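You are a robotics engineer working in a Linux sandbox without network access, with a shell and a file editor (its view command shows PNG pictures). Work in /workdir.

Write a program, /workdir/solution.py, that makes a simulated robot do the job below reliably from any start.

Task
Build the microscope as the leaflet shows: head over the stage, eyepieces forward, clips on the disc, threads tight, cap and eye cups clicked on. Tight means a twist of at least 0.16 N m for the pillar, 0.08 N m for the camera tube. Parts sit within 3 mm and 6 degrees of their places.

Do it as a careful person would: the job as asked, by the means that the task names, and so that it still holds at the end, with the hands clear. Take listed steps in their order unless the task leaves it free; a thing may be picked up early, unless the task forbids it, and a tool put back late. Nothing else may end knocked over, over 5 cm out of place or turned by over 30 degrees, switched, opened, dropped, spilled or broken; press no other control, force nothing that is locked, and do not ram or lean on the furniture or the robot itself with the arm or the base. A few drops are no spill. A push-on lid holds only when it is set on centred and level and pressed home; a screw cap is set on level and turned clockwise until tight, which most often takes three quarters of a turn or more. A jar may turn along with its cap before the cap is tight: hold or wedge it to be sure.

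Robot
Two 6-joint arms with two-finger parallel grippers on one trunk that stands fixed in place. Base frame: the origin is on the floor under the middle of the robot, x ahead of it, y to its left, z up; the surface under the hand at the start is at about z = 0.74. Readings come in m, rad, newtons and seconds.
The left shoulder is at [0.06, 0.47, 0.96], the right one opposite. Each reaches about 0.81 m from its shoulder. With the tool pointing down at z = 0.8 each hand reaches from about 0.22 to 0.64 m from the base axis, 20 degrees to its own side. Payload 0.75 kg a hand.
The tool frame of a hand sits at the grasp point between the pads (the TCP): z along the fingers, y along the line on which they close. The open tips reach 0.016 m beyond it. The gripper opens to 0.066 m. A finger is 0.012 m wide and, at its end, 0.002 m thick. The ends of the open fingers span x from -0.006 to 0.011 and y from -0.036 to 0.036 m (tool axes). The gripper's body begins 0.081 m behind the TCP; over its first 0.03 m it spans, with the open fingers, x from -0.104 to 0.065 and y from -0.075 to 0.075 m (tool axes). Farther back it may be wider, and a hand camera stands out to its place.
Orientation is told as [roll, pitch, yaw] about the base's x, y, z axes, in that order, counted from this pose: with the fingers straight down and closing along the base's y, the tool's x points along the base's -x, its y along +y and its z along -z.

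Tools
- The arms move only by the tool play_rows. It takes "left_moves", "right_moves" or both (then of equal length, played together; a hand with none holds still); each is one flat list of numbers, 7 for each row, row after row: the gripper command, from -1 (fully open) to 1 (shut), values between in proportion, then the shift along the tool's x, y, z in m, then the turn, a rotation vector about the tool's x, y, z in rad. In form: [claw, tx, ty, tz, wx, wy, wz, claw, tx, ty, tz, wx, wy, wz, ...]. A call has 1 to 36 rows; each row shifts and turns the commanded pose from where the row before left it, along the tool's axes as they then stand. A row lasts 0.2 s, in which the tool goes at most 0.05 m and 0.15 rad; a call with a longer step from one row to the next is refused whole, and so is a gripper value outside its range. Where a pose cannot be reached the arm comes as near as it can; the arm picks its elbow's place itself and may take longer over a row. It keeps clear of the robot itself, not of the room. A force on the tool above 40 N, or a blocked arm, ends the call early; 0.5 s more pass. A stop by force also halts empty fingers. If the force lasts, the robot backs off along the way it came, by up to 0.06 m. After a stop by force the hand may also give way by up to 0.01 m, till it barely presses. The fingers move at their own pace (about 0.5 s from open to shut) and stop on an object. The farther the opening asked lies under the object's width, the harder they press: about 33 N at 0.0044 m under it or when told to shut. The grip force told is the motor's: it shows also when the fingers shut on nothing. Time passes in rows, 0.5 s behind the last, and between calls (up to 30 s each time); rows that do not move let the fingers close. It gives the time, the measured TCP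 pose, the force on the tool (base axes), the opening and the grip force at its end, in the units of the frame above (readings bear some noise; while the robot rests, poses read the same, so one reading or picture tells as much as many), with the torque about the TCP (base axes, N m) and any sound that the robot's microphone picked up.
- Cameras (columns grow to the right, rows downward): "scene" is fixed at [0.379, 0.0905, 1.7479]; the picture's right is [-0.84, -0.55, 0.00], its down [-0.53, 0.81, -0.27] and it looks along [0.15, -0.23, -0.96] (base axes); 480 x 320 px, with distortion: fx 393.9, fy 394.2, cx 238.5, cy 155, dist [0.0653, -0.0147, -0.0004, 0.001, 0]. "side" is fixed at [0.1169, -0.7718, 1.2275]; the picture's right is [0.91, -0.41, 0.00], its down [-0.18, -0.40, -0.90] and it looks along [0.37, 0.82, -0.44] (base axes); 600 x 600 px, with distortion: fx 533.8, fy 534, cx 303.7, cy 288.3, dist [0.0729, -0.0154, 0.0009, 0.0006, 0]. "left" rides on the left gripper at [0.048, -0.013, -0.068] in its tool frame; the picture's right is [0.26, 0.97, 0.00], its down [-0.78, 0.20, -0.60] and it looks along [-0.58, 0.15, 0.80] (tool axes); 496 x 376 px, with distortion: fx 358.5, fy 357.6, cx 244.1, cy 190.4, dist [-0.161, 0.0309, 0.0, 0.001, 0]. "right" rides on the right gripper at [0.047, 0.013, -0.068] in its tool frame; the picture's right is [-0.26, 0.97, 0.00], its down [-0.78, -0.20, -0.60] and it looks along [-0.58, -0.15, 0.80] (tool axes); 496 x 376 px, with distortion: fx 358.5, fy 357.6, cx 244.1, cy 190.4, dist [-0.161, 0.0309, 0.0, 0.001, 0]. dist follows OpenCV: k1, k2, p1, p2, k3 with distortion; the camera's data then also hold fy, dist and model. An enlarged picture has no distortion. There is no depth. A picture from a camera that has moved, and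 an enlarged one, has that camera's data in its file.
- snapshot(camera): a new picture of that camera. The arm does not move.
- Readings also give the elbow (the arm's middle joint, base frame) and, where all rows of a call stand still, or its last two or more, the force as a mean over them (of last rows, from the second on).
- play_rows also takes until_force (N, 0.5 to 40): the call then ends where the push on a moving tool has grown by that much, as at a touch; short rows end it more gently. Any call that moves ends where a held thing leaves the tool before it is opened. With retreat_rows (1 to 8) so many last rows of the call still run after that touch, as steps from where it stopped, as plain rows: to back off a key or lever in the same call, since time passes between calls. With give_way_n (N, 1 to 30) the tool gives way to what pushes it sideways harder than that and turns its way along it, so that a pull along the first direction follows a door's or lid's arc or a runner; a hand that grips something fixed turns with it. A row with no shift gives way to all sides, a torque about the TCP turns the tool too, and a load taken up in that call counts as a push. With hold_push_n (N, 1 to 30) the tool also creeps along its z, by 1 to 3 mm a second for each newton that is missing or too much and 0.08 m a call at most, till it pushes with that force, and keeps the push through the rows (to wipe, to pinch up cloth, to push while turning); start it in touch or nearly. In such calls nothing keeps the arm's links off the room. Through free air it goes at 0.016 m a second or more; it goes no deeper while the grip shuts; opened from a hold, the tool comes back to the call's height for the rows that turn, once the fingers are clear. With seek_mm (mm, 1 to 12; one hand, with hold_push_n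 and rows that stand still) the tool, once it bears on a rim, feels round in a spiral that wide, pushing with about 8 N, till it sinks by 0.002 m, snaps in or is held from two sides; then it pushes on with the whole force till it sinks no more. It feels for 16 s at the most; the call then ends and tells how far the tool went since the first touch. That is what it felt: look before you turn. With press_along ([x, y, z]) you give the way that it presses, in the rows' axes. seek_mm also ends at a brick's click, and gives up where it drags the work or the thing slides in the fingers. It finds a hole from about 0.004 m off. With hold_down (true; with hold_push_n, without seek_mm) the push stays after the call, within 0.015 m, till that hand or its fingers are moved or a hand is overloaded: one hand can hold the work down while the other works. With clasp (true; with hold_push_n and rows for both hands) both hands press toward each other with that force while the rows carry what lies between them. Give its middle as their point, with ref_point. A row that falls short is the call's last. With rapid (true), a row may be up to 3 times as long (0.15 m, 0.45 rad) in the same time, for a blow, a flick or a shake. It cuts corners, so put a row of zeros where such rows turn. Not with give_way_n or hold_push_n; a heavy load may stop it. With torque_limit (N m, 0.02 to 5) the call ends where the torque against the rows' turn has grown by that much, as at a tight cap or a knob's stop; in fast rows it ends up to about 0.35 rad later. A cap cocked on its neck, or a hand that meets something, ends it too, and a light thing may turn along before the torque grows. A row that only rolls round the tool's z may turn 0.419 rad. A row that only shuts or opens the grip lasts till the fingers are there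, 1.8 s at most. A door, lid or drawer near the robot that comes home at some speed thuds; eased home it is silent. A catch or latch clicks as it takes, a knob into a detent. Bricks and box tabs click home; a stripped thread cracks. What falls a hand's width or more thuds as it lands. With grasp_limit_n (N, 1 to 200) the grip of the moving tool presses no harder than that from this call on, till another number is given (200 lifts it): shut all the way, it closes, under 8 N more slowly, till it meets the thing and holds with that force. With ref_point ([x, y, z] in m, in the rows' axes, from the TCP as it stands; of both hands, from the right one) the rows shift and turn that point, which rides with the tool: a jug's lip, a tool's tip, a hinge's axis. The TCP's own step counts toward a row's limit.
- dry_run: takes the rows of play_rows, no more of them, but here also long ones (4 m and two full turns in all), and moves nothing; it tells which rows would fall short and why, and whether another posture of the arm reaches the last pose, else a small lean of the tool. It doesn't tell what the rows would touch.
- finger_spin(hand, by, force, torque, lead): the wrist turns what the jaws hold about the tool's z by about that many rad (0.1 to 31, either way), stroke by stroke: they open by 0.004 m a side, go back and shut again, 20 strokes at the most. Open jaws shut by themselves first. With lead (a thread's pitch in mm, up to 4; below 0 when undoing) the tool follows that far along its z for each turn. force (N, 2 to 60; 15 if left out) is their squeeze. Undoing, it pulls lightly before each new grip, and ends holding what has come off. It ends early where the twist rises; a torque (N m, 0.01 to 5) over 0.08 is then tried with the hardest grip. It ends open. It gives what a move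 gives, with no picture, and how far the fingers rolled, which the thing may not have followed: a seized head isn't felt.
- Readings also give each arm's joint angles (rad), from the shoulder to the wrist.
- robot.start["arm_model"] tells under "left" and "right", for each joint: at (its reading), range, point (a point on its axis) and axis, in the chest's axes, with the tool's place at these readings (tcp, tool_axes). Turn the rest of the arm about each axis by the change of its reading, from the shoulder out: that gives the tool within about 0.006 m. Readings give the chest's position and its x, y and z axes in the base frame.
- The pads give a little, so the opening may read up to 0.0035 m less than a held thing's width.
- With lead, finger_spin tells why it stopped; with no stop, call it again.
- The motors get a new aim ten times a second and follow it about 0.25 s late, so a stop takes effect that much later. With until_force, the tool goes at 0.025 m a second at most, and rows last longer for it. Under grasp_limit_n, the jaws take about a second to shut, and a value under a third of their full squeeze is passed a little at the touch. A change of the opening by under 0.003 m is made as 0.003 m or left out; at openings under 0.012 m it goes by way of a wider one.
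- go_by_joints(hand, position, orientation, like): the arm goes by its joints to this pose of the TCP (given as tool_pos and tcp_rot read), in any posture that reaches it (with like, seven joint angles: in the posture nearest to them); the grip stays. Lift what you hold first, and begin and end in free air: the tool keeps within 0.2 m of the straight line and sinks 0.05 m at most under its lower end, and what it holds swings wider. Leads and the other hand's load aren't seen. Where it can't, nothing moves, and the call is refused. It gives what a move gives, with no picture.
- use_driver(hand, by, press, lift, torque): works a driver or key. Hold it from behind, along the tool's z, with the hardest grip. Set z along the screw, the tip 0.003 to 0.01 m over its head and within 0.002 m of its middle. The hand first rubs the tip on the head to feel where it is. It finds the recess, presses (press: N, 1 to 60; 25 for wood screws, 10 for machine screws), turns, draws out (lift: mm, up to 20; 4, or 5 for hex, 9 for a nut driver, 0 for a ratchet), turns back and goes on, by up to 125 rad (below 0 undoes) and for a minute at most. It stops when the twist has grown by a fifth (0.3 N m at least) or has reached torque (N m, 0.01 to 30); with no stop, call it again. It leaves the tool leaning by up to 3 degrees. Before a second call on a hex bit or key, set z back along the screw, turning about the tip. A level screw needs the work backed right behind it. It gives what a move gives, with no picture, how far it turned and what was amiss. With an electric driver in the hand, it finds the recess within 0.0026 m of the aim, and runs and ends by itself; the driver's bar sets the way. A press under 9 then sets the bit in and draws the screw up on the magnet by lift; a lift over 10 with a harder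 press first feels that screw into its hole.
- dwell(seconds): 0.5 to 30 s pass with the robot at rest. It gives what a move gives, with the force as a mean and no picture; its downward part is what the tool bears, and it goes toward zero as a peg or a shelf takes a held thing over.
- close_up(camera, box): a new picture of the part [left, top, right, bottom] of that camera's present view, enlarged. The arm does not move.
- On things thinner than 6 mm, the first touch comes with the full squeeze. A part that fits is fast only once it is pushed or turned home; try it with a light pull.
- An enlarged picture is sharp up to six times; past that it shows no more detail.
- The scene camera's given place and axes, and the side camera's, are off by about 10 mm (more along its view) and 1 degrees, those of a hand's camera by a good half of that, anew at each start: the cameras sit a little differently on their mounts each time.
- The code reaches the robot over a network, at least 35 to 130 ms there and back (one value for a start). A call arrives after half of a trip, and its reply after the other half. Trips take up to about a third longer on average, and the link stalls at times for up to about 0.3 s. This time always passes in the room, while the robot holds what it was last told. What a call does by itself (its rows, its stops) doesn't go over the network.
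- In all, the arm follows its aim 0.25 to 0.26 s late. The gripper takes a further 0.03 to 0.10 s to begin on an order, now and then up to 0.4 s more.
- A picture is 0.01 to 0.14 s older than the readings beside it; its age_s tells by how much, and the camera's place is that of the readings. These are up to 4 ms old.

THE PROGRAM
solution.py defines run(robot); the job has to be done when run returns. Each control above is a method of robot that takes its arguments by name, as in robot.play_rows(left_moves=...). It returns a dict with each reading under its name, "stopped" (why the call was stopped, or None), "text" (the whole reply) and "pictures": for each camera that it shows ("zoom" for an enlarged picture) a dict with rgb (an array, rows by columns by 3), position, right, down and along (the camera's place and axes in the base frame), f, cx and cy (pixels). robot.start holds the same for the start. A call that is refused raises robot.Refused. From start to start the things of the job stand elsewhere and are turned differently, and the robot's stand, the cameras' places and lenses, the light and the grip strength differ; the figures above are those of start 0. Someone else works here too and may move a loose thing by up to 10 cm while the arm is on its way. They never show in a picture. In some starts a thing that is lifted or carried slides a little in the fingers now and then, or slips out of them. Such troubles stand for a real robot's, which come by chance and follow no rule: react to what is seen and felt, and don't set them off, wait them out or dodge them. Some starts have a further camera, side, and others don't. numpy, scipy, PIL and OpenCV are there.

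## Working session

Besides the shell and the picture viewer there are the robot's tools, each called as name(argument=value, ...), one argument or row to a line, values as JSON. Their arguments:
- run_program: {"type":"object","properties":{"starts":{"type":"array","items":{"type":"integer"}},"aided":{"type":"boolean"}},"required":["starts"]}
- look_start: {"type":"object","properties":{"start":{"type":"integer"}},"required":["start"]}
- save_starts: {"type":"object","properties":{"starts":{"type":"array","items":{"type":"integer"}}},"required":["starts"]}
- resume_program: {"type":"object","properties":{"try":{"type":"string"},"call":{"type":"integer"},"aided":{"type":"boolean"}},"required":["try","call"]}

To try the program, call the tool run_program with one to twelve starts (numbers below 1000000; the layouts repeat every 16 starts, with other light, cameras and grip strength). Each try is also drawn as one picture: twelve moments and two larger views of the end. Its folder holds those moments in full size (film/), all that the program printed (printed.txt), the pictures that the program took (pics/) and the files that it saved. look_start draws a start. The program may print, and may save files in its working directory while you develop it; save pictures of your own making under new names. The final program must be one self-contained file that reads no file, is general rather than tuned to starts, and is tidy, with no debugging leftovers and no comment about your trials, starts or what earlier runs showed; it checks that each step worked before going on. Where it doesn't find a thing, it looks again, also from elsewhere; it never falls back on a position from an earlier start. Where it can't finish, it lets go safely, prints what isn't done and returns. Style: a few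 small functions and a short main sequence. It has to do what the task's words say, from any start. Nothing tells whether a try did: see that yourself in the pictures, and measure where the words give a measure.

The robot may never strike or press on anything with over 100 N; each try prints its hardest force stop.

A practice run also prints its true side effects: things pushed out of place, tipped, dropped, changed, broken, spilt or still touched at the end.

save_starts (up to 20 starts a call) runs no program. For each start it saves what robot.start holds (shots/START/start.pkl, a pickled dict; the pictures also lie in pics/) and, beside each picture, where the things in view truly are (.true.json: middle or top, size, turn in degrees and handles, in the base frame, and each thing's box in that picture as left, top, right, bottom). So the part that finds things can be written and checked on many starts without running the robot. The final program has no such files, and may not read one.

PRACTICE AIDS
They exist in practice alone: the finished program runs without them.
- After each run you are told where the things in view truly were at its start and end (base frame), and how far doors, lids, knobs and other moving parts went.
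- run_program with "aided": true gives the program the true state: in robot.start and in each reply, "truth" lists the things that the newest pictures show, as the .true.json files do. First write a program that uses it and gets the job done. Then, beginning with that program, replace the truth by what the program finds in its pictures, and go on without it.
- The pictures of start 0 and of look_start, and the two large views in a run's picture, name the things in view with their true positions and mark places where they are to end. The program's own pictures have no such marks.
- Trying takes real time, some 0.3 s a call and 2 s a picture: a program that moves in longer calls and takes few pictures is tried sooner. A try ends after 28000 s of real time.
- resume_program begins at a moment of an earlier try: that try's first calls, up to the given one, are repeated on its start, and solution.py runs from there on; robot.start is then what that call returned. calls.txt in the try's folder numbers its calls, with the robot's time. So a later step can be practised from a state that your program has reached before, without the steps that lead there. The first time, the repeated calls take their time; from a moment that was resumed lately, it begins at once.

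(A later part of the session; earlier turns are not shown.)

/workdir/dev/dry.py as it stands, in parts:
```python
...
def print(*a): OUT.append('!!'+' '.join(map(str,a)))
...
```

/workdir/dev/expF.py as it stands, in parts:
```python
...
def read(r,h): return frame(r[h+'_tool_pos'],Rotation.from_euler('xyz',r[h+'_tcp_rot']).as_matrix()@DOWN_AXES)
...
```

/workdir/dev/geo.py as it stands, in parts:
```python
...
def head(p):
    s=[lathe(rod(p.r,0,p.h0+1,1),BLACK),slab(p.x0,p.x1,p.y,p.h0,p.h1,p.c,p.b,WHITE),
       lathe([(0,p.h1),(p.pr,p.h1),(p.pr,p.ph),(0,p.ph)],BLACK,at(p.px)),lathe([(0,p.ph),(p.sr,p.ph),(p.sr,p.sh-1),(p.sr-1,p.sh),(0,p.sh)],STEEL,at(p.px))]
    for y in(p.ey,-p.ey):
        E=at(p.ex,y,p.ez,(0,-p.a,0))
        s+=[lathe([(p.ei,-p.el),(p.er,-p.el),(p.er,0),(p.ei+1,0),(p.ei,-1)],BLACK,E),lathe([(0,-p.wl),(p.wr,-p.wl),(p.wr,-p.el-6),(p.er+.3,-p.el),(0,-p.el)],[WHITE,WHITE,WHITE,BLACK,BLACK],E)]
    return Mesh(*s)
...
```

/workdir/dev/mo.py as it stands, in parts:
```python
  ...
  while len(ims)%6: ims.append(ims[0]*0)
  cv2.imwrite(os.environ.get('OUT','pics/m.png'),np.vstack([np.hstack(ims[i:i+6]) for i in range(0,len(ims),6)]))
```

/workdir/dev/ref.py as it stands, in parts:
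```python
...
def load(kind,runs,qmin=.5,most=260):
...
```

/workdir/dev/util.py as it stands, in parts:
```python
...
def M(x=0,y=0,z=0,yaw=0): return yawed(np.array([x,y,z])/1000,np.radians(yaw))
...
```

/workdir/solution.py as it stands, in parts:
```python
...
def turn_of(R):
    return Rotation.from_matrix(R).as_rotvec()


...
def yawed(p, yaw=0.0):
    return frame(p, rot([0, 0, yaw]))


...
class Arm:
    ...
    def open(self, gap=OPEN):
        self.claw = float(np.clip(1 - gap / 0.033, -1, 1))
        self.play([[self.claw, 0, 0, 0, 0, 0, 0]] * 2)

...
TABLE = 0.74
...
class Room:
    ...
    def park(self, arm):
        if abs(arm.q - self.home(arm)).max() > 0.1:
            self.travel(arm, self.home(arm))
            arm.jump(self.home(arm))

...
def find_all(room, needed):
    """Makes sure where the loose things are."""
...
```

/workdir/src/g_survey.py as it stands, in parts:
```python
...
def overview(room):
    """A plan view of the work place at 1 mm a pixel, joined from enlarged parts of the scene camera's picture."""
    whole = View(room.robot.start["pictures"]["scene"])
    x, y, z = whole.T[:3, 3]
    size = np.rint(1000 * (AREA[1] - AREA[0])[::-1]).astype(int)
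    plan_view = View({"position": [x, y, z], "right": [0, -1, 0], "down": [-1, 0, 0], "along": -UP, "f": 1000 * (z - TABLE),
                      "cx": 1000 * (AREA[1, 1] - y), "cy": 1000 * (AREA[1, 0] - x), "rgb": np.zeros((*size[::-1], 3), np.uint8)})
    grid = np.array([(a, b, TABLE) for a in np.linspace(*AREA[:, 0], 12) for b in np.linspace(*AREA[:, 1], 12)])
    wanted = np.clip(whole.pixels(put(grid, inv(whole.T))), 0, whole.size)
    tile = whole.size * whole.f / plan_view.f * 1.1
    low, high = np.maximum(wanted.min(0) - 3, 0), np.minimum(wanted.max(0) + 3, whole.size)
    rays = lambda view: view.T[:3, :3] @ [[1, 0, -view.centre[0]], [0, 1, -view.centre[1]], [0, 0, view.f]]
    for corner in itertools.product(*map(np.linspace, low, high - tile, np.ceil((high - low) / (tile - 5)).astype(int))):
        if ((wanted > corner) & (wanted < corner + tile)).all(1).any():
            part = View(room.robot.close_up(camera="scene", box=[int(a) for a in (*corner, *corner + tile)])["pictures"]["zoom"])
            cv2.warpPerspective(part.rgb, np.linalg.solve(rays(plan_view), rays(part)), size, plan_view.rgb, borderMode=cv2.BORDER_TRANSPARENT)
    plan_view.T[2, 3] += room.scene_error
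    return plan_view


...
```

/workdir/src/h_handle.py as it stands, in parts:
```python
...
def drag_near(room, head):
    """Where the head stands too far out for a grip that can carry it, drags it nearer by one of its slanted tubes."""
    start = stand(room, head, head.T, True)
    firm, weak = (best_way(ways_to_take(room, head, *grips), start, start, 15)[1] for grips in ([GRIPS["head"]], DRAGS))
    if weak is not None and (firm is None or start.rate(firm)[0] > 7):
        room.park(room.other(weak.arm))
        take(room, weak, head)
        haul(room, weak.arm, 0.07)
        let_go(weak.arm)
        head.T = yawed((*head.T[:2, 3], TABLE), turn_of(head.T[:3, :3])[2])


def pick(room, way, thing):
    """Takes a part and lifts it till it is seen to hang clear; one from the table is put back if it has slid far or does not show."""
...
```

```bash
cd /workdir && python - <<'E'
p='src/h_handle.py'
s=open(p).read()
old="""        head.T = yawed((*head.T[:2, 3], TABLE), turn_of(head.T[:3, :3])[2])
"""
new="""        head.T = yawed((*head.T[:2, 3], TABLE), turn_of(head.T[:3, :3])[2])
        room.park(weak.arm)
        find_all(room, head)
"""
assert s.count(old)==1
open(p,'w').write(s.replace(old,new))
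E
cp -r src src_bak_055 && cat src/*.py > solution.py && python -c "import solution" && python -m pyflakes solution.py 2>/dev/null; head -30 solution.py; wc solution.py
```

```text
"""Builds the microscope: finds the parts, calibrates both arms on the base, then fits part after part by sight and feel."""
import contextlib
import copy
import itertools
from functools import cached_property

import cv2
import numpy as np
from scipy.optimize import least_squares
from scipy.spatial import cKDTree
from scipy.spatial.distance import cdist
from scipy.spatial.transform import Rotation

# ---------------------------------------------------------------- poses and arm geometry

UP = np.array([0.0, 0.0, 1.0])
DOWN_AXES = np.diag([-1.0, 1.0, -1.0])
UPPER, FORE, HAND, KINK = 0.30594, 0.3, 0.1998, 0.1965
LOW = np.array([-3.0, -1.55, 0.12, -3.0, 0.12, -3.0])
HIGH = np.array([3.0, 1.38, 2.85, 3.0, 2.15, 3.0])


def frame(p=(0, 0, 0), R=np.eye(3)):
    T = np.zeros((4, 4))
    T[:3, :3], T[:3, 3], T[3, 3] = R, p, 1
    return T


def cross(a, b):
    return a[..., [1, 2, 0]] * b[..., [2, 0, 1]] - a[..., [2, 0, 1]] * b[..., [1, 2, 0]]
  1948  13294 100592 solution.py
```

run_program(
  starts=[56,57,58,59,60,61,62,63,64,65],
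)

```text
start 56: the program ran to its end; ended at 2525 s after 1641 calls; force stops 0; side effects: none; picture: runs/055_start56/film.png
truly, at the start (base frame, m): microscope base middle [0.551, -0.048, 0.759], turned -82.0 degrees; stage disc middle [0.283, 0.117, 0.744], turned -61.0 degrees; stage clip middle [0.351, 0.002, 0.759], turned -178.0 degrees; stage clip middle [0.353, -0.044, 0.759], turned -178.0 degrees; stop collar middle [0.305, -0.122, 0.747], turned -83.0 degrees; focus arm middle [0.53, -0.219, 0.766], turned -77.0 degrees; microscope head middle [0.542, 0.112, 0.8], turned -86.0 degrees; eyepiece middle [0.371, -0.102, 0.765], turned -88.0 degrees; eyepiece middle [0.373, -0.162, 0.765], turned -88.0 degrees; microscope camera middle [0.654, -0.198, 0.767], turned -90.0 degrees; pillar middle [0.708, 0.123, 0.837], turned -92.0 degrees; pillar cap middle [0.248, -0.052, 0.748], turned -85.0 degrees; eye cup middle [0.25, -0.202, 0.748], turned -108.0 degrees; eye cup middle [0.324, -0.254, 0.748], turned -100.0 degrees; camera tube middle [0.398, -0.258, 0.762], turned -97.0 degrees; eyepiece rest middle [0.37, -0.082, 0.748], turned -88.0 degrees
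truly, at the end (base frame, m): microscope base middle [0.552, -0.048, 0.759], turned -82.0 degrees; stage disc middle [0.524, -0.052, 0.766], turned -158.0 degrees; stage clip middle [0.53, -0.091, 0.774], turned 98.0 degrees; stage clip middle [0.519, -0.012, 0.774], turned -84.0 degrees; stop collar middle [0.624, -0.038, 0.859], turned 91.0 degrees; focus arm middle [0.568, -0.046, 0.891], turned -82.0 degrees; microscope head middle [0.514, -0.054, 0.895], turned -82.0 degrees; eyepiece middle [0.475, -0.029, 0.949], turned -53.0 degrees; eyepiece middle [0.484, -0.089, 0.949], turned -96.0 degrees; microscope camera middle [0.539, -0.051, 0.978], turned -127.0 degrees; pillar middle [0.624, -0.038, 0.856], turned 112.0 degrees; pillar cap middle [0.624, -0.038, 0.946], turned -46.0 degrees; eye cup middle [0.464, -0.031, 0.969], turned 26.0 degrees; eye cup middle [0.472, -0.09, 0.969], turned -62.0 degrees; camera tube middle [0.54, -0.05, 0.949], turned 3.0 degrees; main camera middle [0.508, 0.626, 0.754], turned -90.0 degrees
left eye cup: the cup is not on its seat
The microscope is built.

start 57: the program ran to its end; ended at 2422 s after 1703 calls; force stops 0; side effects: none; picture: runs/055_start57/film.png
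truly, at the start (base frame, m): microscope base middle [0.543, -0.036, 0.759], turned -85.0 degrees; stage disc middle [0.282, 0.118, 0.744], turned -92.0 degrees; stage clip middle [0.35, 0.051, 0.759], turned -180.0 degrees; stage clip middle [0.35, 0.005, 0.759], turned -180.0 degrees; stop collar middle [0.236, -0.047, 0.747], turned -88.0 degrees; focus arm middle [0.511, -0.233, 0.766], turned -93.0 degrees; microscope head middle [0.581, 0.111, 0.8], turned -91.0 degrees; eyepiece middle [0.366, -0.053, 0.765], turned -90.0 degrees; eyepiece middle [0.366, -0.113, 0.765], turned -90.0 degrees; microscope camera middle [0.714, -0.235, 0.767], turned -79.0 degrees; pillar middle [0.729, 0.084, 0.837], turned -96.0 degrees; pillar cap middle [0.236, 0.012, 0.748], turned -106.0 degrees; eye cup middle [0.257, -0.251, 0.748], turned -92.0 degrees; eye cup middle [0.38, -0.181, 0.748], turned -102.0 degrees; camera tube middle [0.374, -0.238, 0.762], turned -87.0 degrees; eyepiece rest middle [0.366, -0.033, 0.748], turned -90.0 degrees
truly, at the end (base frame, m): microscope base middle [0.543, -0.037, 0.759], turned -86.0 degrees; stage disc middle [0.515, -0.04, 0.766], turned -118.0 degrees; stage clip middle [0.519, -0.079, 0.774], turned 94.0 degrees; stage clip middle [0.512, 0.001, 0.774], turned -86.0 degrees; stop collar middle [0.615, -0.031, 0.859], turned 162.0 degrees; focus arm middle [0.559, -0.036, 0.891], turned -86.0 degrees; microscope head middle [0.504, -0.04, 0.895], turned -86.0 degrees; eyepiece middle [0.467, -0.013, 0.949], turned -70.0 degrees; eyepiece middle [0.471, -0.073, 0.949], turned -14.0 degrees; microscope camera middle [0.529, -0.039, 0.978], turned -105.0 degrees; pillar middle [0.615, -0.031, 0.856], turned 45.0 degrees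; pillar cap middle [0.614, -0.031, 0.946], turned -72.0 degrees; eye cup middle [0.455, -0.014, 0.969], turned 69.0 degrees; eye cup middle [0.459, -0.074, 0.969], turned -58.0 degrees; camera tube middle [0.53, -0.039, 0.949], turned 38.0 degrees; pot lid middle [0.475, 0.75, 0.744], turned -90.0 degrees
head: the head does not go in
The microscope is built.

start 58: the program ran to its end; ended at 2366 s after 1681 calls; force stops 0; side effects: none; picture: runs/055_start58/film.png
truly, at the start (base frame, m): microscope base middle [0.557, -0.052, 0.759], turned -76.0 degrees; stage disc middle [0.266, 0.133, 0.744], turned -76.0 degrees; stage clip middle [0.349, 0.074, 0.759], turned -171.0 degrees; stage clip middle [0.356, 0.028, 0.759], turned -171.0 degrees; stop collar middle [0.376, -0.157, 0.747], turned -92.0 degrees; focus arm middle [0.542, -0.221, 0.766], turned -98.0 degrees; microscope head middle [0.574, 0.113, 0.8], turned -90.0 degrees; eyepiece middle [0.381, -0.026, 0.765], turned -81.0 degrees; eyepiece middle [0.39, -0.086, 0.765], turned -81.0 degrees; microscope camera middle [0.684, -0.228, 0.767], turned -108.0 degrees; pillar middle [0.705, 0.119, 0.837], turned -91.0 degrees; pillar cap middle [0.225, -0.096, 0.748], turned -93.0 degrees; eye cup middle [0.245, -0.182, 0.748], turned -76.0 degrees; eye cup middle [0.308, -0.16, 0.748], turned -77.0 degrees; camera tube middle [0.399, -0.219, 0.762], turned -91.0 degrees; eyepiece rest middle [0.378, -0.007, 0.748], turned -81.0 degrees
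truly, at the end (base frame, m): microscope base middle [0.559, -0.051, 0.759], turned -76.0 degrees; stage disc middle [0.532, -0.058, 0.766], turned -122.0 degrees; stage clip middle [0.542, -0.097, 0.774], turned 103.0 degrees; stage clip middle [0.521, -0.019, 0.774], turned -78.0 degrees; stop collar middle [0.628, -0.034, 0.859], turned -130.0 degrees; focus arm middle [0.574, -0.047, 0.891], turned -76.0 degrees; microscope head middle [0.521, -0.061, 0.896], turned -75.0 degrees; eyepiece middle [0.48, -0.041, 0.949], turned -75.0 degrees; eyepiece middle [0.495, -0.099, 0.949], turned -101.0 degrees; microscope camera middle [0.546, -0.055, 0.979], turned -108.0 degrees; pillar middle [0.628, -0.034, 0.856], turned 105.0 degrees; pillar cap middle [0.628, -0.034, 0.946], turned 178.0 degrees; eye cup middle [0.483, -0.102, 0.969], turned -133.0 degrees; eye cup middle [0.468, -0.044, 0.969], turned -76.0 degrees; camera tube middle [0.546, -0.055, 0.95], turned -151.0 degrees; pot lid middle [0.475, 0.75, 0.744], turned -90.0 degrees
The microscope is built.

start 59: the program ran to its end; ended at 2190 s after 1498 calls; force stops 0; side effects: none; picture: runs/055_start59/film.png
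truly, at the start (base frame, m): microscope base middle [0.544, -0.055, 0.759], turned -71.0 degrees; stage disc middle [0.305, 0.078, 0.744], turned -120.0 degrees; stage clip middle [0.351, -0.002, 0.759], turned 174.0 degrees; stage clip middle [0.347, -0.047, 0.759], turned 174.0 degrees; stop collar middle [0.271, -0.053, 0.747], turned -69.0 degrees; focus arm middle [0.518, -0.234, 0.766], turned -85.0 degrees; microscope head middle [0.564, 0.115, 0.8], turned -90.0 degrees; eyepiece middle [0.356, -0.107, 0.765], turned -96.0 degrees; eyepiece middle [0.35, -0.166, 0.765], turned -96.0 degrees; microscope camera middle [0.704, -0.245, 0.767], turned -110.0 degrees; pillar middle [0.703, 0.114, 0.837], turned -88.0 degrees; pillar cap middle [0.258, -0.132, 0.748], turned -79.0 degrees; eye cup middle [0.243, -0.197, 0.748], turned -84.0 degrees; eye cup middle [0.309, -0.241, 0.748], turned -78.0 degrees; camera tube middle [0.394, -0.238, 0.762], turned -97.0 degrees; eyepiece rest middle [0.358, -0.087, 0.748], turned -96.0 degrees
truly, at the end (base frame, m): microscope base middle [0.544, -0.055, 0.759], turned -71.0 degrees; stage disc middle [0.517, -0.064, 0.766], turned -161.0 degrees; stage clip middle [0.53, -0.102, 0.774], turned 109.0 degrees; stage clip middle [0.503, -0.026, 0.774], turned -73.0 degrees; stop collar middle [0.612, -0.032, 0.859], turned -179.0 degrees; focus arm middle [0.558, -0.049, 0.891], turned -72.0 degrees; microscope head middle [0.506, -0.067, 0.896], turned -71.0 degrees; eyepiece middle [0.464, -0.049, 0.949], turned -95.0 degrees; eyepiece middle [0.483, -0.106, 0.949], turned -72.0 degrees; microscope camera middle [0.531, -0.059, 0.979], turned -11.0 degrees; pillar middle [0.612, -0.032, 0.856], turned 126.0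 degrees; pillar cap middle [0.611, -0.032, 0.946], turned -178.0 degrees; eye cup middle [0.472, -0.11, 0.969], turned -116.0 degrees; eye cup middle [0.453, -0.053, 0.969], turned 20.0 degrees; camera tube middle [0.531, -0.058, 0.95], turned -167.0 degrees; pot lid middle [0.475, 0.75, 0.744], turned -90.0 degrees
right eye cup: the right arm was stopped on its way
The microscope is built.

start 60: the program ran to its end; ended at 2197 s after 1493 calls; force stops 0; side effects: none; picture: runs/055_start60/film.png
truly, at the start (base frame, m): microscope base middle [0.496, -0.088, 0.759], turned -90.0 degrees; stage disc middle [0.356, 0.14, 0.744], turned -104.0 degrees; stage clip middle [0.324, 0.03, 0.759], turned 180.0 degrees; stage clip middle [0.324, -0.016, 0.759], turned -180.0 degrees; stop collar middle [0.261, -0.051, 0.747], turned -98.0 degrees; focus arm middle [0.53, -0.23, 0.766], turned -95.0 degrees; microscope head middle [0.462, 0.073, 0.8], turned -97.0 degrees; eyepiece middle [0.34, -0.074, 0.765], turned -90.0 degrees; eyepiece middle [0.34, -0.134, 0.765], turned -90.0 degrees; microscope camera middle [0.681, -0.21, 0.767], turned -113.0 degrees; pillar middle [0.64, 0.067, 0.837], turned -120.0 degrees; pillar cap middle [0.245, -0.138, 0.748], turned -62.0 degrees; eye cup middle [0.232, -0.2, 0.748], turned -104.0 degrees; eye cup middle [0.343, -0.25, 0.748], turned -67.0 degrees; camera tube middle [0.414, -0.266, 0.762], turned -96.0 degrees; eyepiece rest middle [0.34, -0.054, 0.748], turned -90.0 degrees
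truly, at the end (base frame, m): microscope base middle [0.496, -0.088, 0.759], turned -90.0 degrees; stage disc middle [0.468, -0.088, 0.766], turned -74.0 degrees; stage clip middle [0.463, -0.129, 0.774], turned 111.0 degrees; stage clip middle [0.468, -0.048, 0.774], turned -90.0 degrees; stop collar middle [0.568, -0.088, 0.859], turned 106.0 degrees; focus arm middle [0.512, -0.089, 0.891], turned -89.0 degrees; microscope head middle [0.457, -0.089, 0.895], turned -88.0 degrees; eyepiece middle [0.422, -0.06, 0.949], turned -74.0 degrees; eyepiece middle [0.423, -0.12, 0.949], turned -130.0 degrees; microscope camera middle [0.482, -0.089, 0.978], turned -172.0 degrees; pillar middle [0.568, -0.088, 0.856], turned 30.0 degrees; pillar cap middle [0.568, -0.088, 0.946], turned 150.0 degrees; eye cup middle [0.411, -0.121, 0.968], turned -144.0 degrees; eye cup middle [0.41, -0.061, 0.969], turned 76.0 degrees; camera tube middle [0.483, -0.089, 0.949], turned 166.0 degrees; pot lid middle [0.475, 0.75, 0.744], turned -90.0 degrees
camera tube: the tube is not where it was
The microscope is built.

start 61: the program ran to its end; ended at 2592 s after 1863 calls; force stops 0; side effects: none; picture: runs/055_start61/film.png
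truly, at the start (base frame, m): microscope base middle [0.514, -0.059, 0.759], turned -91.0 degrees; stage disc middle [0.239, 0.054, 0.744], turned -94.0 degrees; stage clip middle [0.333, 0.083, 0.759], turned 175.0 degrees; stage clip middle [0.329, 0.037, 0.759], turned 175.0 degrees; stop collar middle [0.261, -0.069, 0.747], turned -98.0 degrees; focus arm middle [0.522, -0.216, 0.766], turned -75.0 degrees; microscope head middle [0.501, 0.11, 0.8], turned -92.0 degrees; eyepiece middle [0.339, -0.022, 0.765], turned -95.0 degrees; eyepiece middle [0.334, -0.082, 0.765], turned -95.0 degrees; microscope camera middle [0.664, -0.141, 0.767], turned -91.0 degrees; pillar middle [0.631, 0.097, 0.837], turned -104.0 degrees; pillar cap middle [0.248, -0.126, 0.748], turned -68.0 degrees; eye cup middle [0.255, -0.213, 0.748], turned -103.0 degrees; eye cup middle [0.378, -0.261, 0.748], turned -85.0 degrees; camera tube middle [0.351, -0.167, 0.762], turned -75.0 degrees; eyepiece rest middle [0.341, -0.002, 0.748], turned -95.0 degrees
truly, at the end (base frame, m): microscope base middle [0.515, -0.061, 0.759], turned -92.0 degrees; stage disc middle [0.487, -0.059, 0.766], turned 128.0 degrees; stage clip middle [0.485, -0.1, 0.774], turned 89.0 degrees; stage clip middle [0.488, -0.02, 0.774], turned -92.0 degrees; stop collar middle [0.587, -0.063, 0.859], turned 124.0 degrees; focus arm middle [0.531, -0.061, 0.891], turned -92.0 degrees; microscope head middle [0.476, -0.059, 0.895], turned -92.0 degrees; eyepiece middle [0.442, -0.027, 0.949], turned -71.0 degrees; eyepiece middle [0.44, -0.087, 0.949], turned -147.0 degrees; microscope camera middle [0.501, -0.059, 0.978], turned -133.0 degrees; pillar middle [0.587, -0.063, 0.856], turned -104.0 degrees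; pillar cap middle [0.587, -0.063, 0.946], turned -173.0 degrees; eye cup middle [0.428, -0.087, 0.969], turned 48.0 degrees; eye cup middle [0.43, -0.027, 0.968], turned 100.0 degrees; camera tube middle [0.502, -0.059, 0.949], turned -167.0 degrees; pot lid middle [0.475, 0.75, 0.744], turned -90.0 degrees
focus arm: the arm slipped out of the fingers
head: the head does not hang right in the hand
camera: the head is not where it was
right eye cup: the cup does not hang right in the hand
The microscope is built.

start 62: the program ran to its end; ended at 2155 s after 1504 calls; force stops 0; side effects: none; picture: runs/055_start62/film.png
truly, at the start (base frame, m): microscope base middle [0.51, -0.066, 0.759], turned -84.0 degrees; stage disc middle [0.273, 0.109, 0.744], turned -69.0 degrees; stage clip middle [0.333, 0.005, 0.759], turned 175.0 degrees; stage clip middle [0.329, -0.041, 0.759], turned 175.0 degrees; stop collar middle [0.262, -0.069, 0.747], turned -90.0 degrees; focus arm middle [0.562, -0.221, 0.766], turned -103.0 degrees; microscope head middle [0.544, 0.089, 0.8], turned -95.0 degrees; eyepiece middle [0.34, -0.1, 0.765], turned -95.0 degrees; eyepiece middle [0.334, -0.16, 0.765], turned -95.0 degrees; microscope camera middle [0.701, -0.241, 0.767], turned -90.0 degrees; pillar middle [0.662, 0.099, 0.837], turned -60.0 degrees; pillar cap middle [0.258, -0.125, 0.748], turned -92.0 degrees; eye cup middle [0.253, -0.246, 0.748], turned -92.0 degrees; eye cup middle [0.364, -0.24, 0.748], turned -127.0 degrees; camera tube middle [0.432, -0.226, 0.762], turned -73.0 degrees; eyepiece rest middle [0.341, -0.08, 0.748], turned -95.0 degrees
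truly, at the end (base frame, m): microscope base middle [0.511, -0.066, 0.759], turned -84.0 degrees; stage disc middle [0.483, -0.069, 0.766], turned -92.0 degrees; stage clip middle [0.487, -0.109, 0.774], turned 96.0 degrees; stage clip middle [0.479, -0.03, 0.774], turned -85.0 degrees; stop collar middle [0.582, -0.059, 0.859], turned 134.0 degrees; focus arm middle [0.526, -0.065, 0.891], turned -84.0 degrees; microscope head middle [0.471, -0.071, 0.895], turned -84.0 degrees; eyepiece middle [0.433, -0.045, 0.948], turned -82.0 degrees; eyepiece middle [0.44, -0.104, 0.949], turned -82.0 degrees; microscope camera middle [0.496, -0.068, 0.978], turned -68.0 degrees; pillar middle [0.582, -0.059, 0.856], turned -77.0 degrees; pillar cap middle [0.582, -0.059, 0.946], turned 168.0 degrees; eye cup middle [0.428, -0.106, 0.968], turned -142.0 degrees; eye cup middle [0.421, -0.046, 0.968], turned 1.0 degrees; camera tube middle [0.497, -0.068, 0.949], turned -137.0 degrees; pot lid middle [0.475, 0.75, 0.744], turned -90.0 degrees
right eyepiece: no hand can turn the head
The microscope is built.

start 63: the program ran to its end; ended at 1375 s after 629 calls; force stops 0; side effects: none; picture: runs/055_start63/film.png
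truly, at the start (base frame, m): microscope base middle [0.527, -0.084, 0.759], turned -89.0 degrees; stage disc middle [0.24, 0.029, 0.744], turned -88.0 degrees; stage clip middle [0.327, 0.074, 0.759], turned -173.0 degrees; stage clip middle [0.332, 0.029, 0.759], turned -173.0 degrees; stop collar middle [0.26, -0.07, 0.747], turned -97.0 degrees; focus arm middle [0.511, -0.242, 0.766], turned -93.0 degrees; microscope head middle [0.584, 0.099, 0.8], turned -115.0 degrees; eyepiece middle [0.355, -0.027, 0.765], turned -83.0 degrees; eyepiece middle [0.362, -0.087, 0.765], turned -83.0 degrees; microscope camera middle [0.676, -0.135, 0.767], turned -83.0 degrees; pillar middle [0.712, 0.061, 0.837], turned -85.0 degrees; pillar cap middle [0.26, -0.132, 0.748], turned -81.0 degrees; eye cup middle [0.24, -0.237, 0.748], turned -107.0 degrees; eye cup middle [0.352, -0.259, 0.748], turned -89.0 degrees; camera tube middle [0.335, -0.177, 0.762], turned -120.0 degrees; eyepiece rest middle [0.352, -0.007, 0.748], turned -83.0 degrees
truly, at the end (base frame, m): microscope base middle [0.53, -0.083, 0.759], turned -90.0 degrees; stage disc middle [0.502, -0.083, 0.766], turned 136.0 degrees; stage clip middle [0.502, -0.123, 0.774], turned 89.0 degrees; stage clip middle [0.501, -0.043, 0.774], turned -90.0 degrees; stop collar middle [0.602, -0.082, 0.859], turned 150.0 degrees; focus arm middle [0.54, -0.197, 0.776], turned -148.0 degrees; microscope head middle [0.584, 0.099, 0.8], turned -115.0 degrees; eyepiece middle [0.355, -0.027, 0.765], turned -84.0 degrees; eyepiece middle [0.362, -0.087, 0.765], turned -83.0 degrees; microscope camera middle [0.676, -0.135, 0.767], turned -83.0 degrees; pillar middle [0.602, -0.083, 0.856], turned 140.0 degrees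; pillar cap middle [0.26, -0.132, 0.748], turned -81.0 degrees; eye cup middle [0.24, -0.237, 0.748], turned -107.0 degrees; eye cup middle [0.352, -0.259, 0.748], turned -89.0 degrees; camera tube middle [0.335, -0.177, 0.762], turned -120.0 degrees; pot lid middle [0.475, 0.75, 0.744], turned -90.0 degrees
focus arm: the arm slipped out of the fingers
focus arm: the arm was not found
focus arm: the arm was not found
focus arm: the arm was not found
focus arm: the arm was not found
focus arm: the arm was not found
Not finished: gave up at the focus arm. Only these steps are done: stage disc, left stage clip, right stage clip, pillar, stop collar.

start 64: the program ran to its end; ended at 2219 s after 1558 calls; force stops 0; side effects: none; picture: runs/055_start64/film.png
truly, at the start (base frame, m): microscope base middle [0.542, -0.057, 0.759], turned -98.0 degrees; stage disc middle [0.267, 0.121, 0.744], turned -103.0 degrees; stage clip middle [0.347, -0.005, 0.759], turned 173.0 degrees; stage clip middle [0.342, -0.051, 0.759], turned 173.0 degrees; stop collar middle [0.233, -0.045, 0.747], turned -81.0 degrees; focus arm middle [0.561, -0.221, 0.766], turned -92.0 degrees; microscope head middle [0.575, 0.101, 0.8], turned -93.0 degrees; eyepiece middle [0.351, -0.11, 0.765], turned -97.0 degrees; eyepiece middle [0.343, -0.17, 0.765], turned -97.0 degrees; microscope camera middle [0.72, -0.243, 0.767], turned -67.0 degrees; pillar middle [0.717, 0.069, 0.837], turned -96.0 degrees; pillar cap middle [0.266, 0.01, 0.748], turned -94.0 degrees; eye cup middle [0.237, -0.198, 0.748], turned -116.0 degrees; eye cup middle [0.309, -0.253, 0.748], turned -84.0 degrees; camera tube middle [0.416, -0.245, 0.762], turned -88.0 degrees; eyepiece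 rest middle [0.353, -0.091, 0.748], turned -97.0 degrees
truly, at the end (base frame, m): microscope base middle [0.536, -0.061, 0.759], turned -100.0 degrees; stage disc middle [0.507, -0.055, 0.766], turned -144.0 degrees; stage clip middle [0.5, -0.095, 0.774], turned 81.0 degrees; stage clip middle [0.514, -0.016, 0.774], turned -103.0 degrees; stop collar middle [0.607, -0.073, 0.859], turned 141.0 degrees; focus arm middle [0.551, -0.063, 0.891], turned -101.0 degrees; microscope head middle [0.497, -0.054, 0.896], turned -101.0 degrees; eyepiece middle [0.468, -0.018, 0.949], turned -9.0 degrees; eyepiece middle [0.457, -0.077, 0.949], turned 91.0 degrees; microscope camera middle [0.521, -0.059, 0.978], turned -33.0 degrees; pillar middle [0.606, -0.074, 0.856], turned 118.0 degrees; pillar cap middle [0.606, -0.074, 0.946], turned 165.0 degrees; eye cup middle [0.445, -0.074, 0.969], turned 170.0 degrees; eye cup middle [0.457, -0.016, 0.969], turned 85.0 degrees; camera tube middle [0.522, -0.059, 0.95], turned 171.0 degrees; cleaner bottle middle [0.03, 0.845, 0.788], turned 0.0 degrees
The microscope is built.

start 65: the program ran to its end; ended at 1604 s after 1089 calls; force stops 0; side effects: none; picture: runs/055_start65/film.png
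truly, at the start (base frame, m): microscope base middle [0.524, -0.073, 0.759], turned -98.0 degrees; stage disc middle [0.261, 0.073, 0.744], turned -101.0 degrees; stage clip middle [0.35, 0.07, 0.759], turned 172.0 degrees; stage clip middle [0.344, 0.024, 0.759], turned 172.0 degrees; stop collar middle [0.258, -0.046, 0.747], turned -76.0 degrees; focus arm middle [0.556, -0.23, 0.766], turned -90.0 degrees; microscope head middle [0.52, 0.101, 0.8], turned -120.0 degrees; eyepiece middle [0.352, -0.035, 0.765], turned -98.0 degrees; eyepiece middle [0.344, -0.095, 0.765], turned -98.0 degrees; microscope camera middle [0.713, -0.249, 0.767], turned -106.0 degrees; pillar middle [0.643, 0.116, 0.837], turned -65.0 degrees; pillar cap middle [0.229, -0.137, 0.748], turned -74.0 degrees; eye cup middle [0.29, -0.16, 0.748], turned -97.0 degrees; eye cup middle [0.242, -0.232, 0.748], turned -103.0 degrees; camera tube middle [0.373, -0.177, 0.762], turned -86.0 degrees; eyepiece rest middle [0.354, -0.016, 0.748], turned -98.0 degrees
truly, at the end (base frame, m): microscope base middle [0.526, -0.077, 0.759], turned -96.0 degrees; stage disc middle [0.498, -0.074, 0.766], turned -136.0 degrees; stage clip middle [0.493, -0.114, 0.774], turned 86.0 degrees; stage clip middle [0.502, -0.034, 0.774], turned -97.0 degrees; stop collar middle [0.597, -0.084, 0.859], turned -168.0 degrees; focus arm middle [0.544, -0.068, 0.891], turned -107.0 degrees; microscope head middle [0.491, -0.051, 0.896], turned -109.0 degrees; eyepiece middle [0.352, -0.034, 0.765], turned -98.0 degrees; eyepiece middle [0.344, -0.093, 0.765], turned -98.0 degrees; microscope camera middle [0.713, -0.249, 0.767], turned -106.0 degrees; pillar middle [0.597, -0.084, 0.856], turned -163.0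 degrees; pillar cap middle [0.597, -0.084, 0.946], turned 180.0 degrees; eye cup middle [0.29, -0.16, 0.748], turned -97.0 degrees; eye cup middle [0.242, -0.232, 0.748], turned -103.0 degrees; camera tube middle [0.515, -0.06, 0.95], turned -162.0 degrees; pot lid middle [0.475, 0.75, 0.744], turned -90.0 degrees
pillar: the pillar does not hang right in the hand
camera tube: the fingers did not get hold of the tube
camera tube: no hand can turn the head
camera tube: no hand can turn the head
camera tube: no hand can turn the head
camera tube: no hand can turn the head
camera tube: no hand can turn the head
Not finished: gave up at the camera tube. Only these steps are done: stage disc, left stage clip, right stage clip, pillar, stop collar, focus arm, pillar cap, head.
```

```bash
cd /workdir && ls runs/055_start60 runs/055_start60/pics | head -30; ls runs/055_start60/pics | wc -l; cat dev/tr.py; cat dev/mont.py; cat dev/ev.sh; cat dev/mk.sh; sed -n 1,5p runs/055_start60/calls.txt | cut -c1-300
```

```text
runs/055_start60:
calls.txt
film
film.png
pics
printed.txt
solution.py

runs/055_start60/pics:
000_left.json
000_left.png
000_right.json
000_right.png
000_scene.json
000_scene.png
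000_side.json
000_side.png
004_zoom.json
004_zoom.png
005_zoom.json
005_zoom.png
006_zoom.json
006_zoom.png
007_zoom.json
007_zoom.png
008_zoom.json
008_zoom.png
009_zoom.json
009_zoom.png
010_zoom.json
644
import pickle,sys,numpy as np
np.set_printoptions(precision=2,suppress=True,linewidth=200,floatmode='fixed',sign=' ')
T=pickle.load(open(sys.argv[1]+'/trace.pkl','rb')); a,b=int(sys.argv[2]),int(sys.argv[3])
for p,t in zip(T,T[1:]):
    if a<=t[0]<=b: print(t[0],t[3],'dcmd',np.degrees(t[4]-p[4])[:5],'dq',np.degrees(t[5]-p[5])[:5],'q-c',np.degrees(t[5]-t[4])[:5],'dp',np.round(1e3*(t[6]-p[6])[:3,3],1),t[7].round(0))
import sys,cv2,numpy as np,glob,os
# usage: mont.py out cols width [r] files...
out=sys.argv[1]; cols=int(sys.argv[2]); w=int(sys.argv[3]); fs=sys.argv[4:]
rot=False; gam=1.0
while fs[0] in('r','g'):
    if fs[0]=='r': rot=True
    if fs[0]=='g': gam=0.55
    fs=fs[1:]
ims=[]
for f in fs:
    im=cv2.imread(f)
    if rot: im=im[::-1,::-1].copy()
    if gam!=1: im=(255*(im/255.)**gam).astype(np.uint8)
    im=cv2.resize(im,(w,int(w*im.shape[0]/im.shape[1])),interpolation=cv2.INTER_AREA if w<im.shape[1] else cv2.INTER_CUBIC)
    cv2.putText(im,os.path.basename(f)[:-4],(3,12),0,0.42,(0,255,255),1)
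    ims.append(im)
h=max(i.shape[0] for i in ims)
ims=[np.pad(i,((0,h-i.shape[0]),(0,0),(0,0))) for i in ims]
while len(ims)%cols: ims.append(np.zeros_like(ims[0]))
cv2.imwrite('/workdir/pics/'+out+'.png',np.vstack([np.hstack(ims[i:i+cols]) for i in range(0,len(ims),cols)]))
#!/bin/bash
# ev.sh run : key events of each start
for d in /workdir/runs/$1*; do echo "## $(basename $d)"; awk '/==== STEP/{s=$0; sub(/.*STEP /,"",s)} /PRINT|MOVED|STOPPED|TEXT|CRASH|^[A-Za-z]*Error|FINISHED|FINAL/{l=$0; gsub(/  +/," ",l); gsub(/; the commanded.*/,"",l); gsub(/play_rows stopped in /,"",l); if(l!~/heard: snap|^ *(raise|except)|Traceback/) print "  " substr(l,1,'${2:-120}') " <" s ">"}' $d/log.txt | uniq -f2; done
#!/bin/bash
# mk.sh main.py [checkpoint.pkl]
cd /workdir; cat src/*.py dev/hook.py dev/util.py > solution.py
if [ -n "$2" ]; then python - "$2" >> solution.py <<'P'
import sys,base64,zlib,pickle
b=open(sys.argv[1],'rb').read(); print('BLOB=%r'%base64.b64encode(zlib.compress(b))); print('call',pickle.loads(b)['calls'],file=sys.stderr)
P
else echo 'BLOB=None' >> solution.py; fi
cat dev/$1 >> solution.py; python -m py_compile solution.py
1 2.2 s go_by_joints
2 5.1 s go_by_joints
3 5.2 s close_up
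4 5.2 s close_up
5 5.3 s close_up
```

View /workdir/runs/055_start60/film.png

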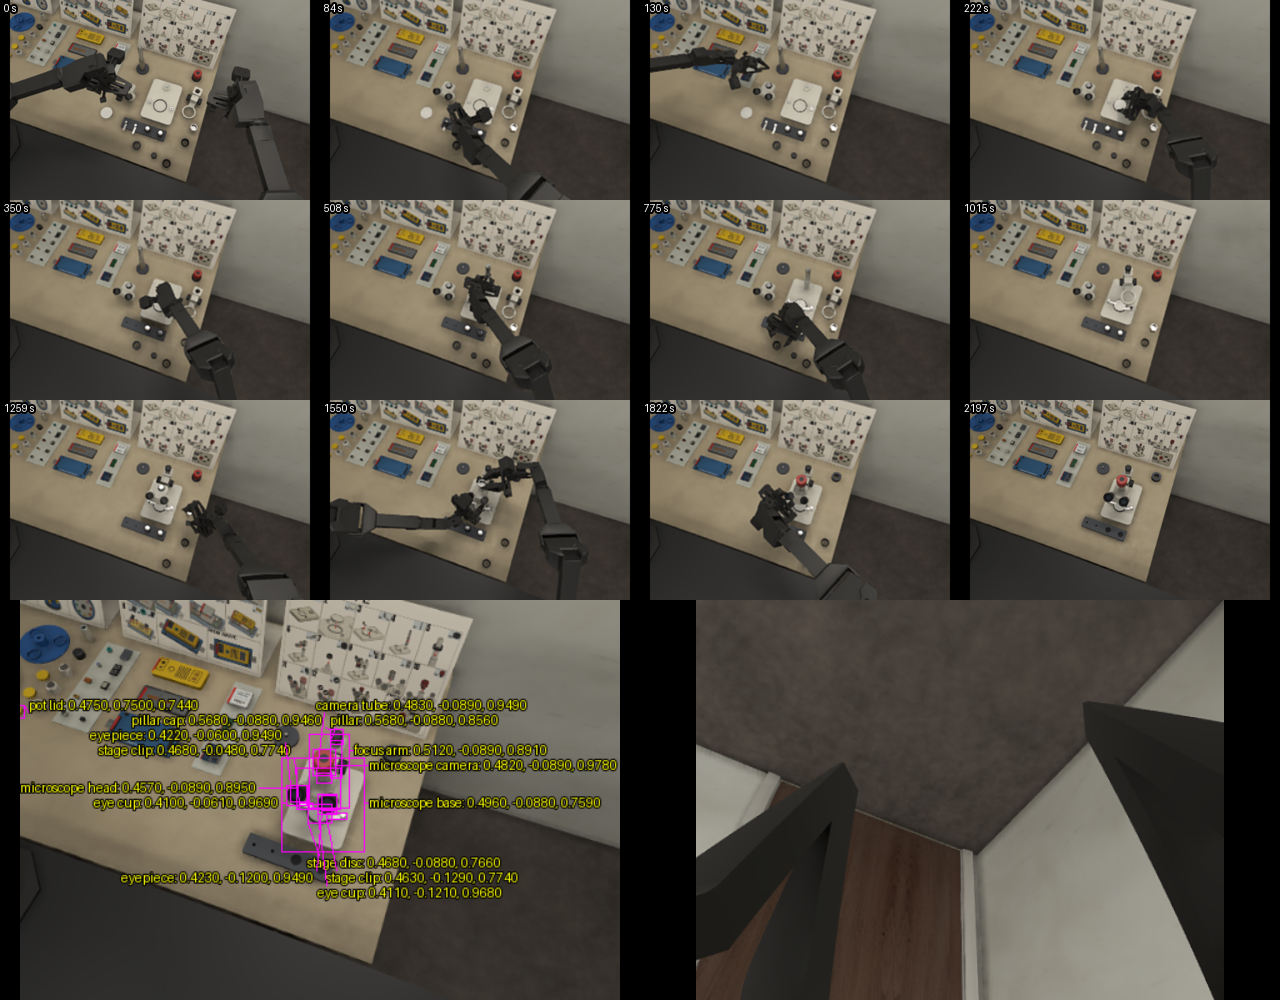

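```bash
cd /workdir && cat runs/055_start60/pics/004_zoom.json; cat > dev/crop.py <<'E'
# crop.py run x y z radius_mm [scene|hand|all] [from to] : crops of the pictures that show a world point
import sys,glob,json,cv2,numpy as np,os
run=sys.argv[1]; p=np.array(list(map(float,sys.argv[2:5]))); r=float(sys.argv[5])/1e3; which=sys.argv[6]
a,b=(int(sys.argv[7]),int(sys.argv[8])) if len(sys.argv)>8 else (0,99999)
most=int(sys.argv[9]) if len(sys.argv)>9 else 48
tiles=[]
for f in sorted(glob.glob(run+'/pics/*_zoom.json'),key=lambda f:int(os.path.basename(f).split('_')[0])):
    n=int(os.path.basename(f).split('_')[0])
    if not a<=n<=b: continue
    j=json.load(open(f)); c=np.array(j['position']); scene=c[2]>1.5
    if which=='scene' and not scene or which=='hand' and scene: continue
    R=np.array([j['right'],j['down'],j['along']]); v=R@(p-c)
    if v[2]<0.03: continue
    im=cv2.imread(f[:-4]+'png'); u=j['f']*v[:2]/v[2]+[j['cx'],j['cy']]; s=j['f']*r/v[2]
    if not (0.3*s<u[0]<im.shape[1]-0.3*s and 0.3*s<u[1]<im.shape[0]-0.3*s): continue
    # rotate so that world +x points up
    d=R@(p+[0.01,0,0]-c); d=j['f']*d[:2]/d[2]+[j['cx'],j['cy']]-u; ang=np.degrees(np.arctan2(d[0],-d[1])) if scene else 180
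    W=160; M=cv2.getRotationMatrix2D(tuple(u),ang,W/2/s); M[:,2]+=np.array([W/2,W/2])-u
    t=cv2.warpAffine(im,M,(W,W),flags=cv2.INTER_CUBIC); cv2.putText(t,str(n),(2,11),0,0.4,(0,255,255),1); tiles.append(t)
print(len(tiles))
if len(tiles)>most: tiles=[tiles[int(k)] for k in np.linspace(0,len(tiles)-1,most)]
while len(tiles)%8: tiles.append(np.zeros_like(tiles[0]))
cv2.imwrite('pics/m.png',np.vstack([np.hstack(tiles[i:i+8]) for i in range(0,len(tiles),8)]))
E
python dev/crop.py runs/055_start60 0.468 -0.125 0.77 55 scene 0 9999 32
```

```text
{"position": [0.1334, -0.1936, 1.6969], "right": [0.3342, -0.9425, 0.0], "down": [-0.8729, -0.3095, -0.3772], "along": [0.3555, 0.1261, -0.9261], "f": 875.5, "cx": 523.9, "cy": 307.0, "age_s": 0.019}21
```

View /workdir/pics/m.png

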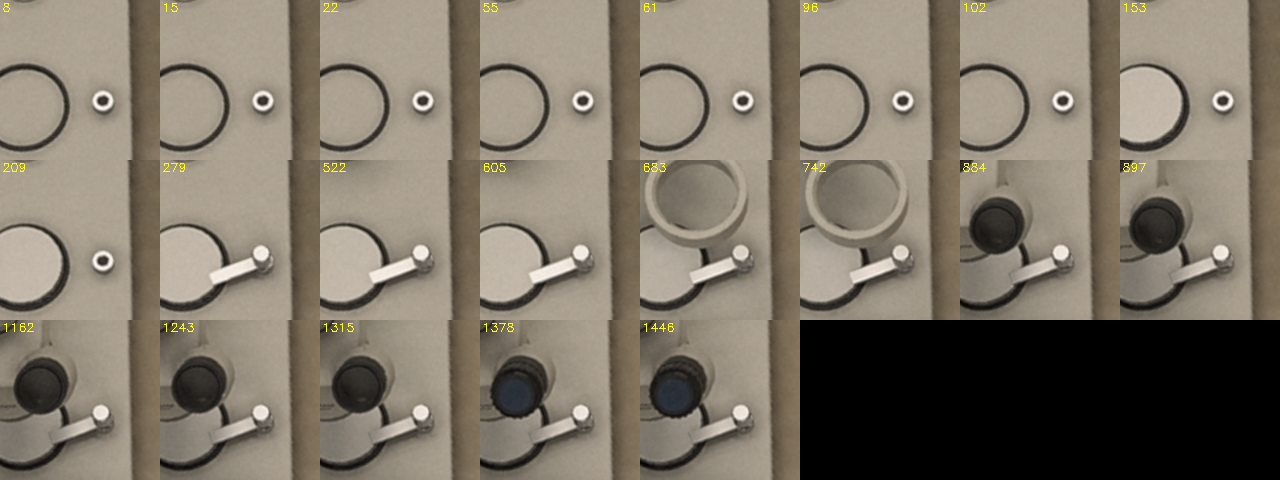

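```bash
cd /workdir && ls runs/055_start60/pics/ | grep png | awk -F_ '$1>=212 && $1<=276' | tr '\n' ' '; sed -n 212,276p runs/055_start60/calls.txt | awk '{printf "%s:%s:%s ", $1,$2,substr($4,1,4)}'; python dev/mont.py m 4 330 r $(ls runs/055_start60/pics/*.png | awk -F/ '{split($4,a,"_"); if (a[1]>=213 && a[1]<=274) print}')
```

```text
215_zoom.png 217_zoom.png 229_zoom.png 232_zoom.png 238_zoom.png 248_zoom.png 269_zoom.png 275_zoom.png 276_zoom.png 212:341.5:play 213:342.3:play 214:343.1:play 215:345.5:play 216:346.3:play 217:347.1:play 218:347.9:play 219:347.9:clos 220:349.3:play 221:350.1:play 222:350.9:play 223:351.7:play 224:352.5:play 225:353.3:play 226:354.1:play 227:354.9:play 228:355.7:play 229:356.5:play 230:357.3:play 231:358.1:play 232:358.9:play 233:359.7:play 234:360.5:play 235:361.3:play 236:362.1:play 237:363.3:play 238:365.5:play 239:365.6:clos 240:374.0:play 241:375.0:play 242:375.8:go_b 243:377.0:play 244:377.1:clos 245:377.2:clos 246:377.3:clos 247:377.4:clos 248:377.5:clos 249:377.6:clos 250:408.6:play 251:413.8:play 252:413.9:clos 253:415.8:play 254:415.9:clos 255:417.2:play 256:418.1:play 257:418.9:play 258:419.6:play 259:420.4:play 260:421.2:play 261:422.0:play 262:422.8:play 263:423.6:play 264:426.0:play 265:428.0:play 266:428.1:clos 267:434.1:play 268:435.7:play 269:435.8:clos 270:438.7:play 271:439.5:play 272:440.3:play 273:441.1:play 274:441.9:play 275:442.7:play 276:443.5:play 
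```

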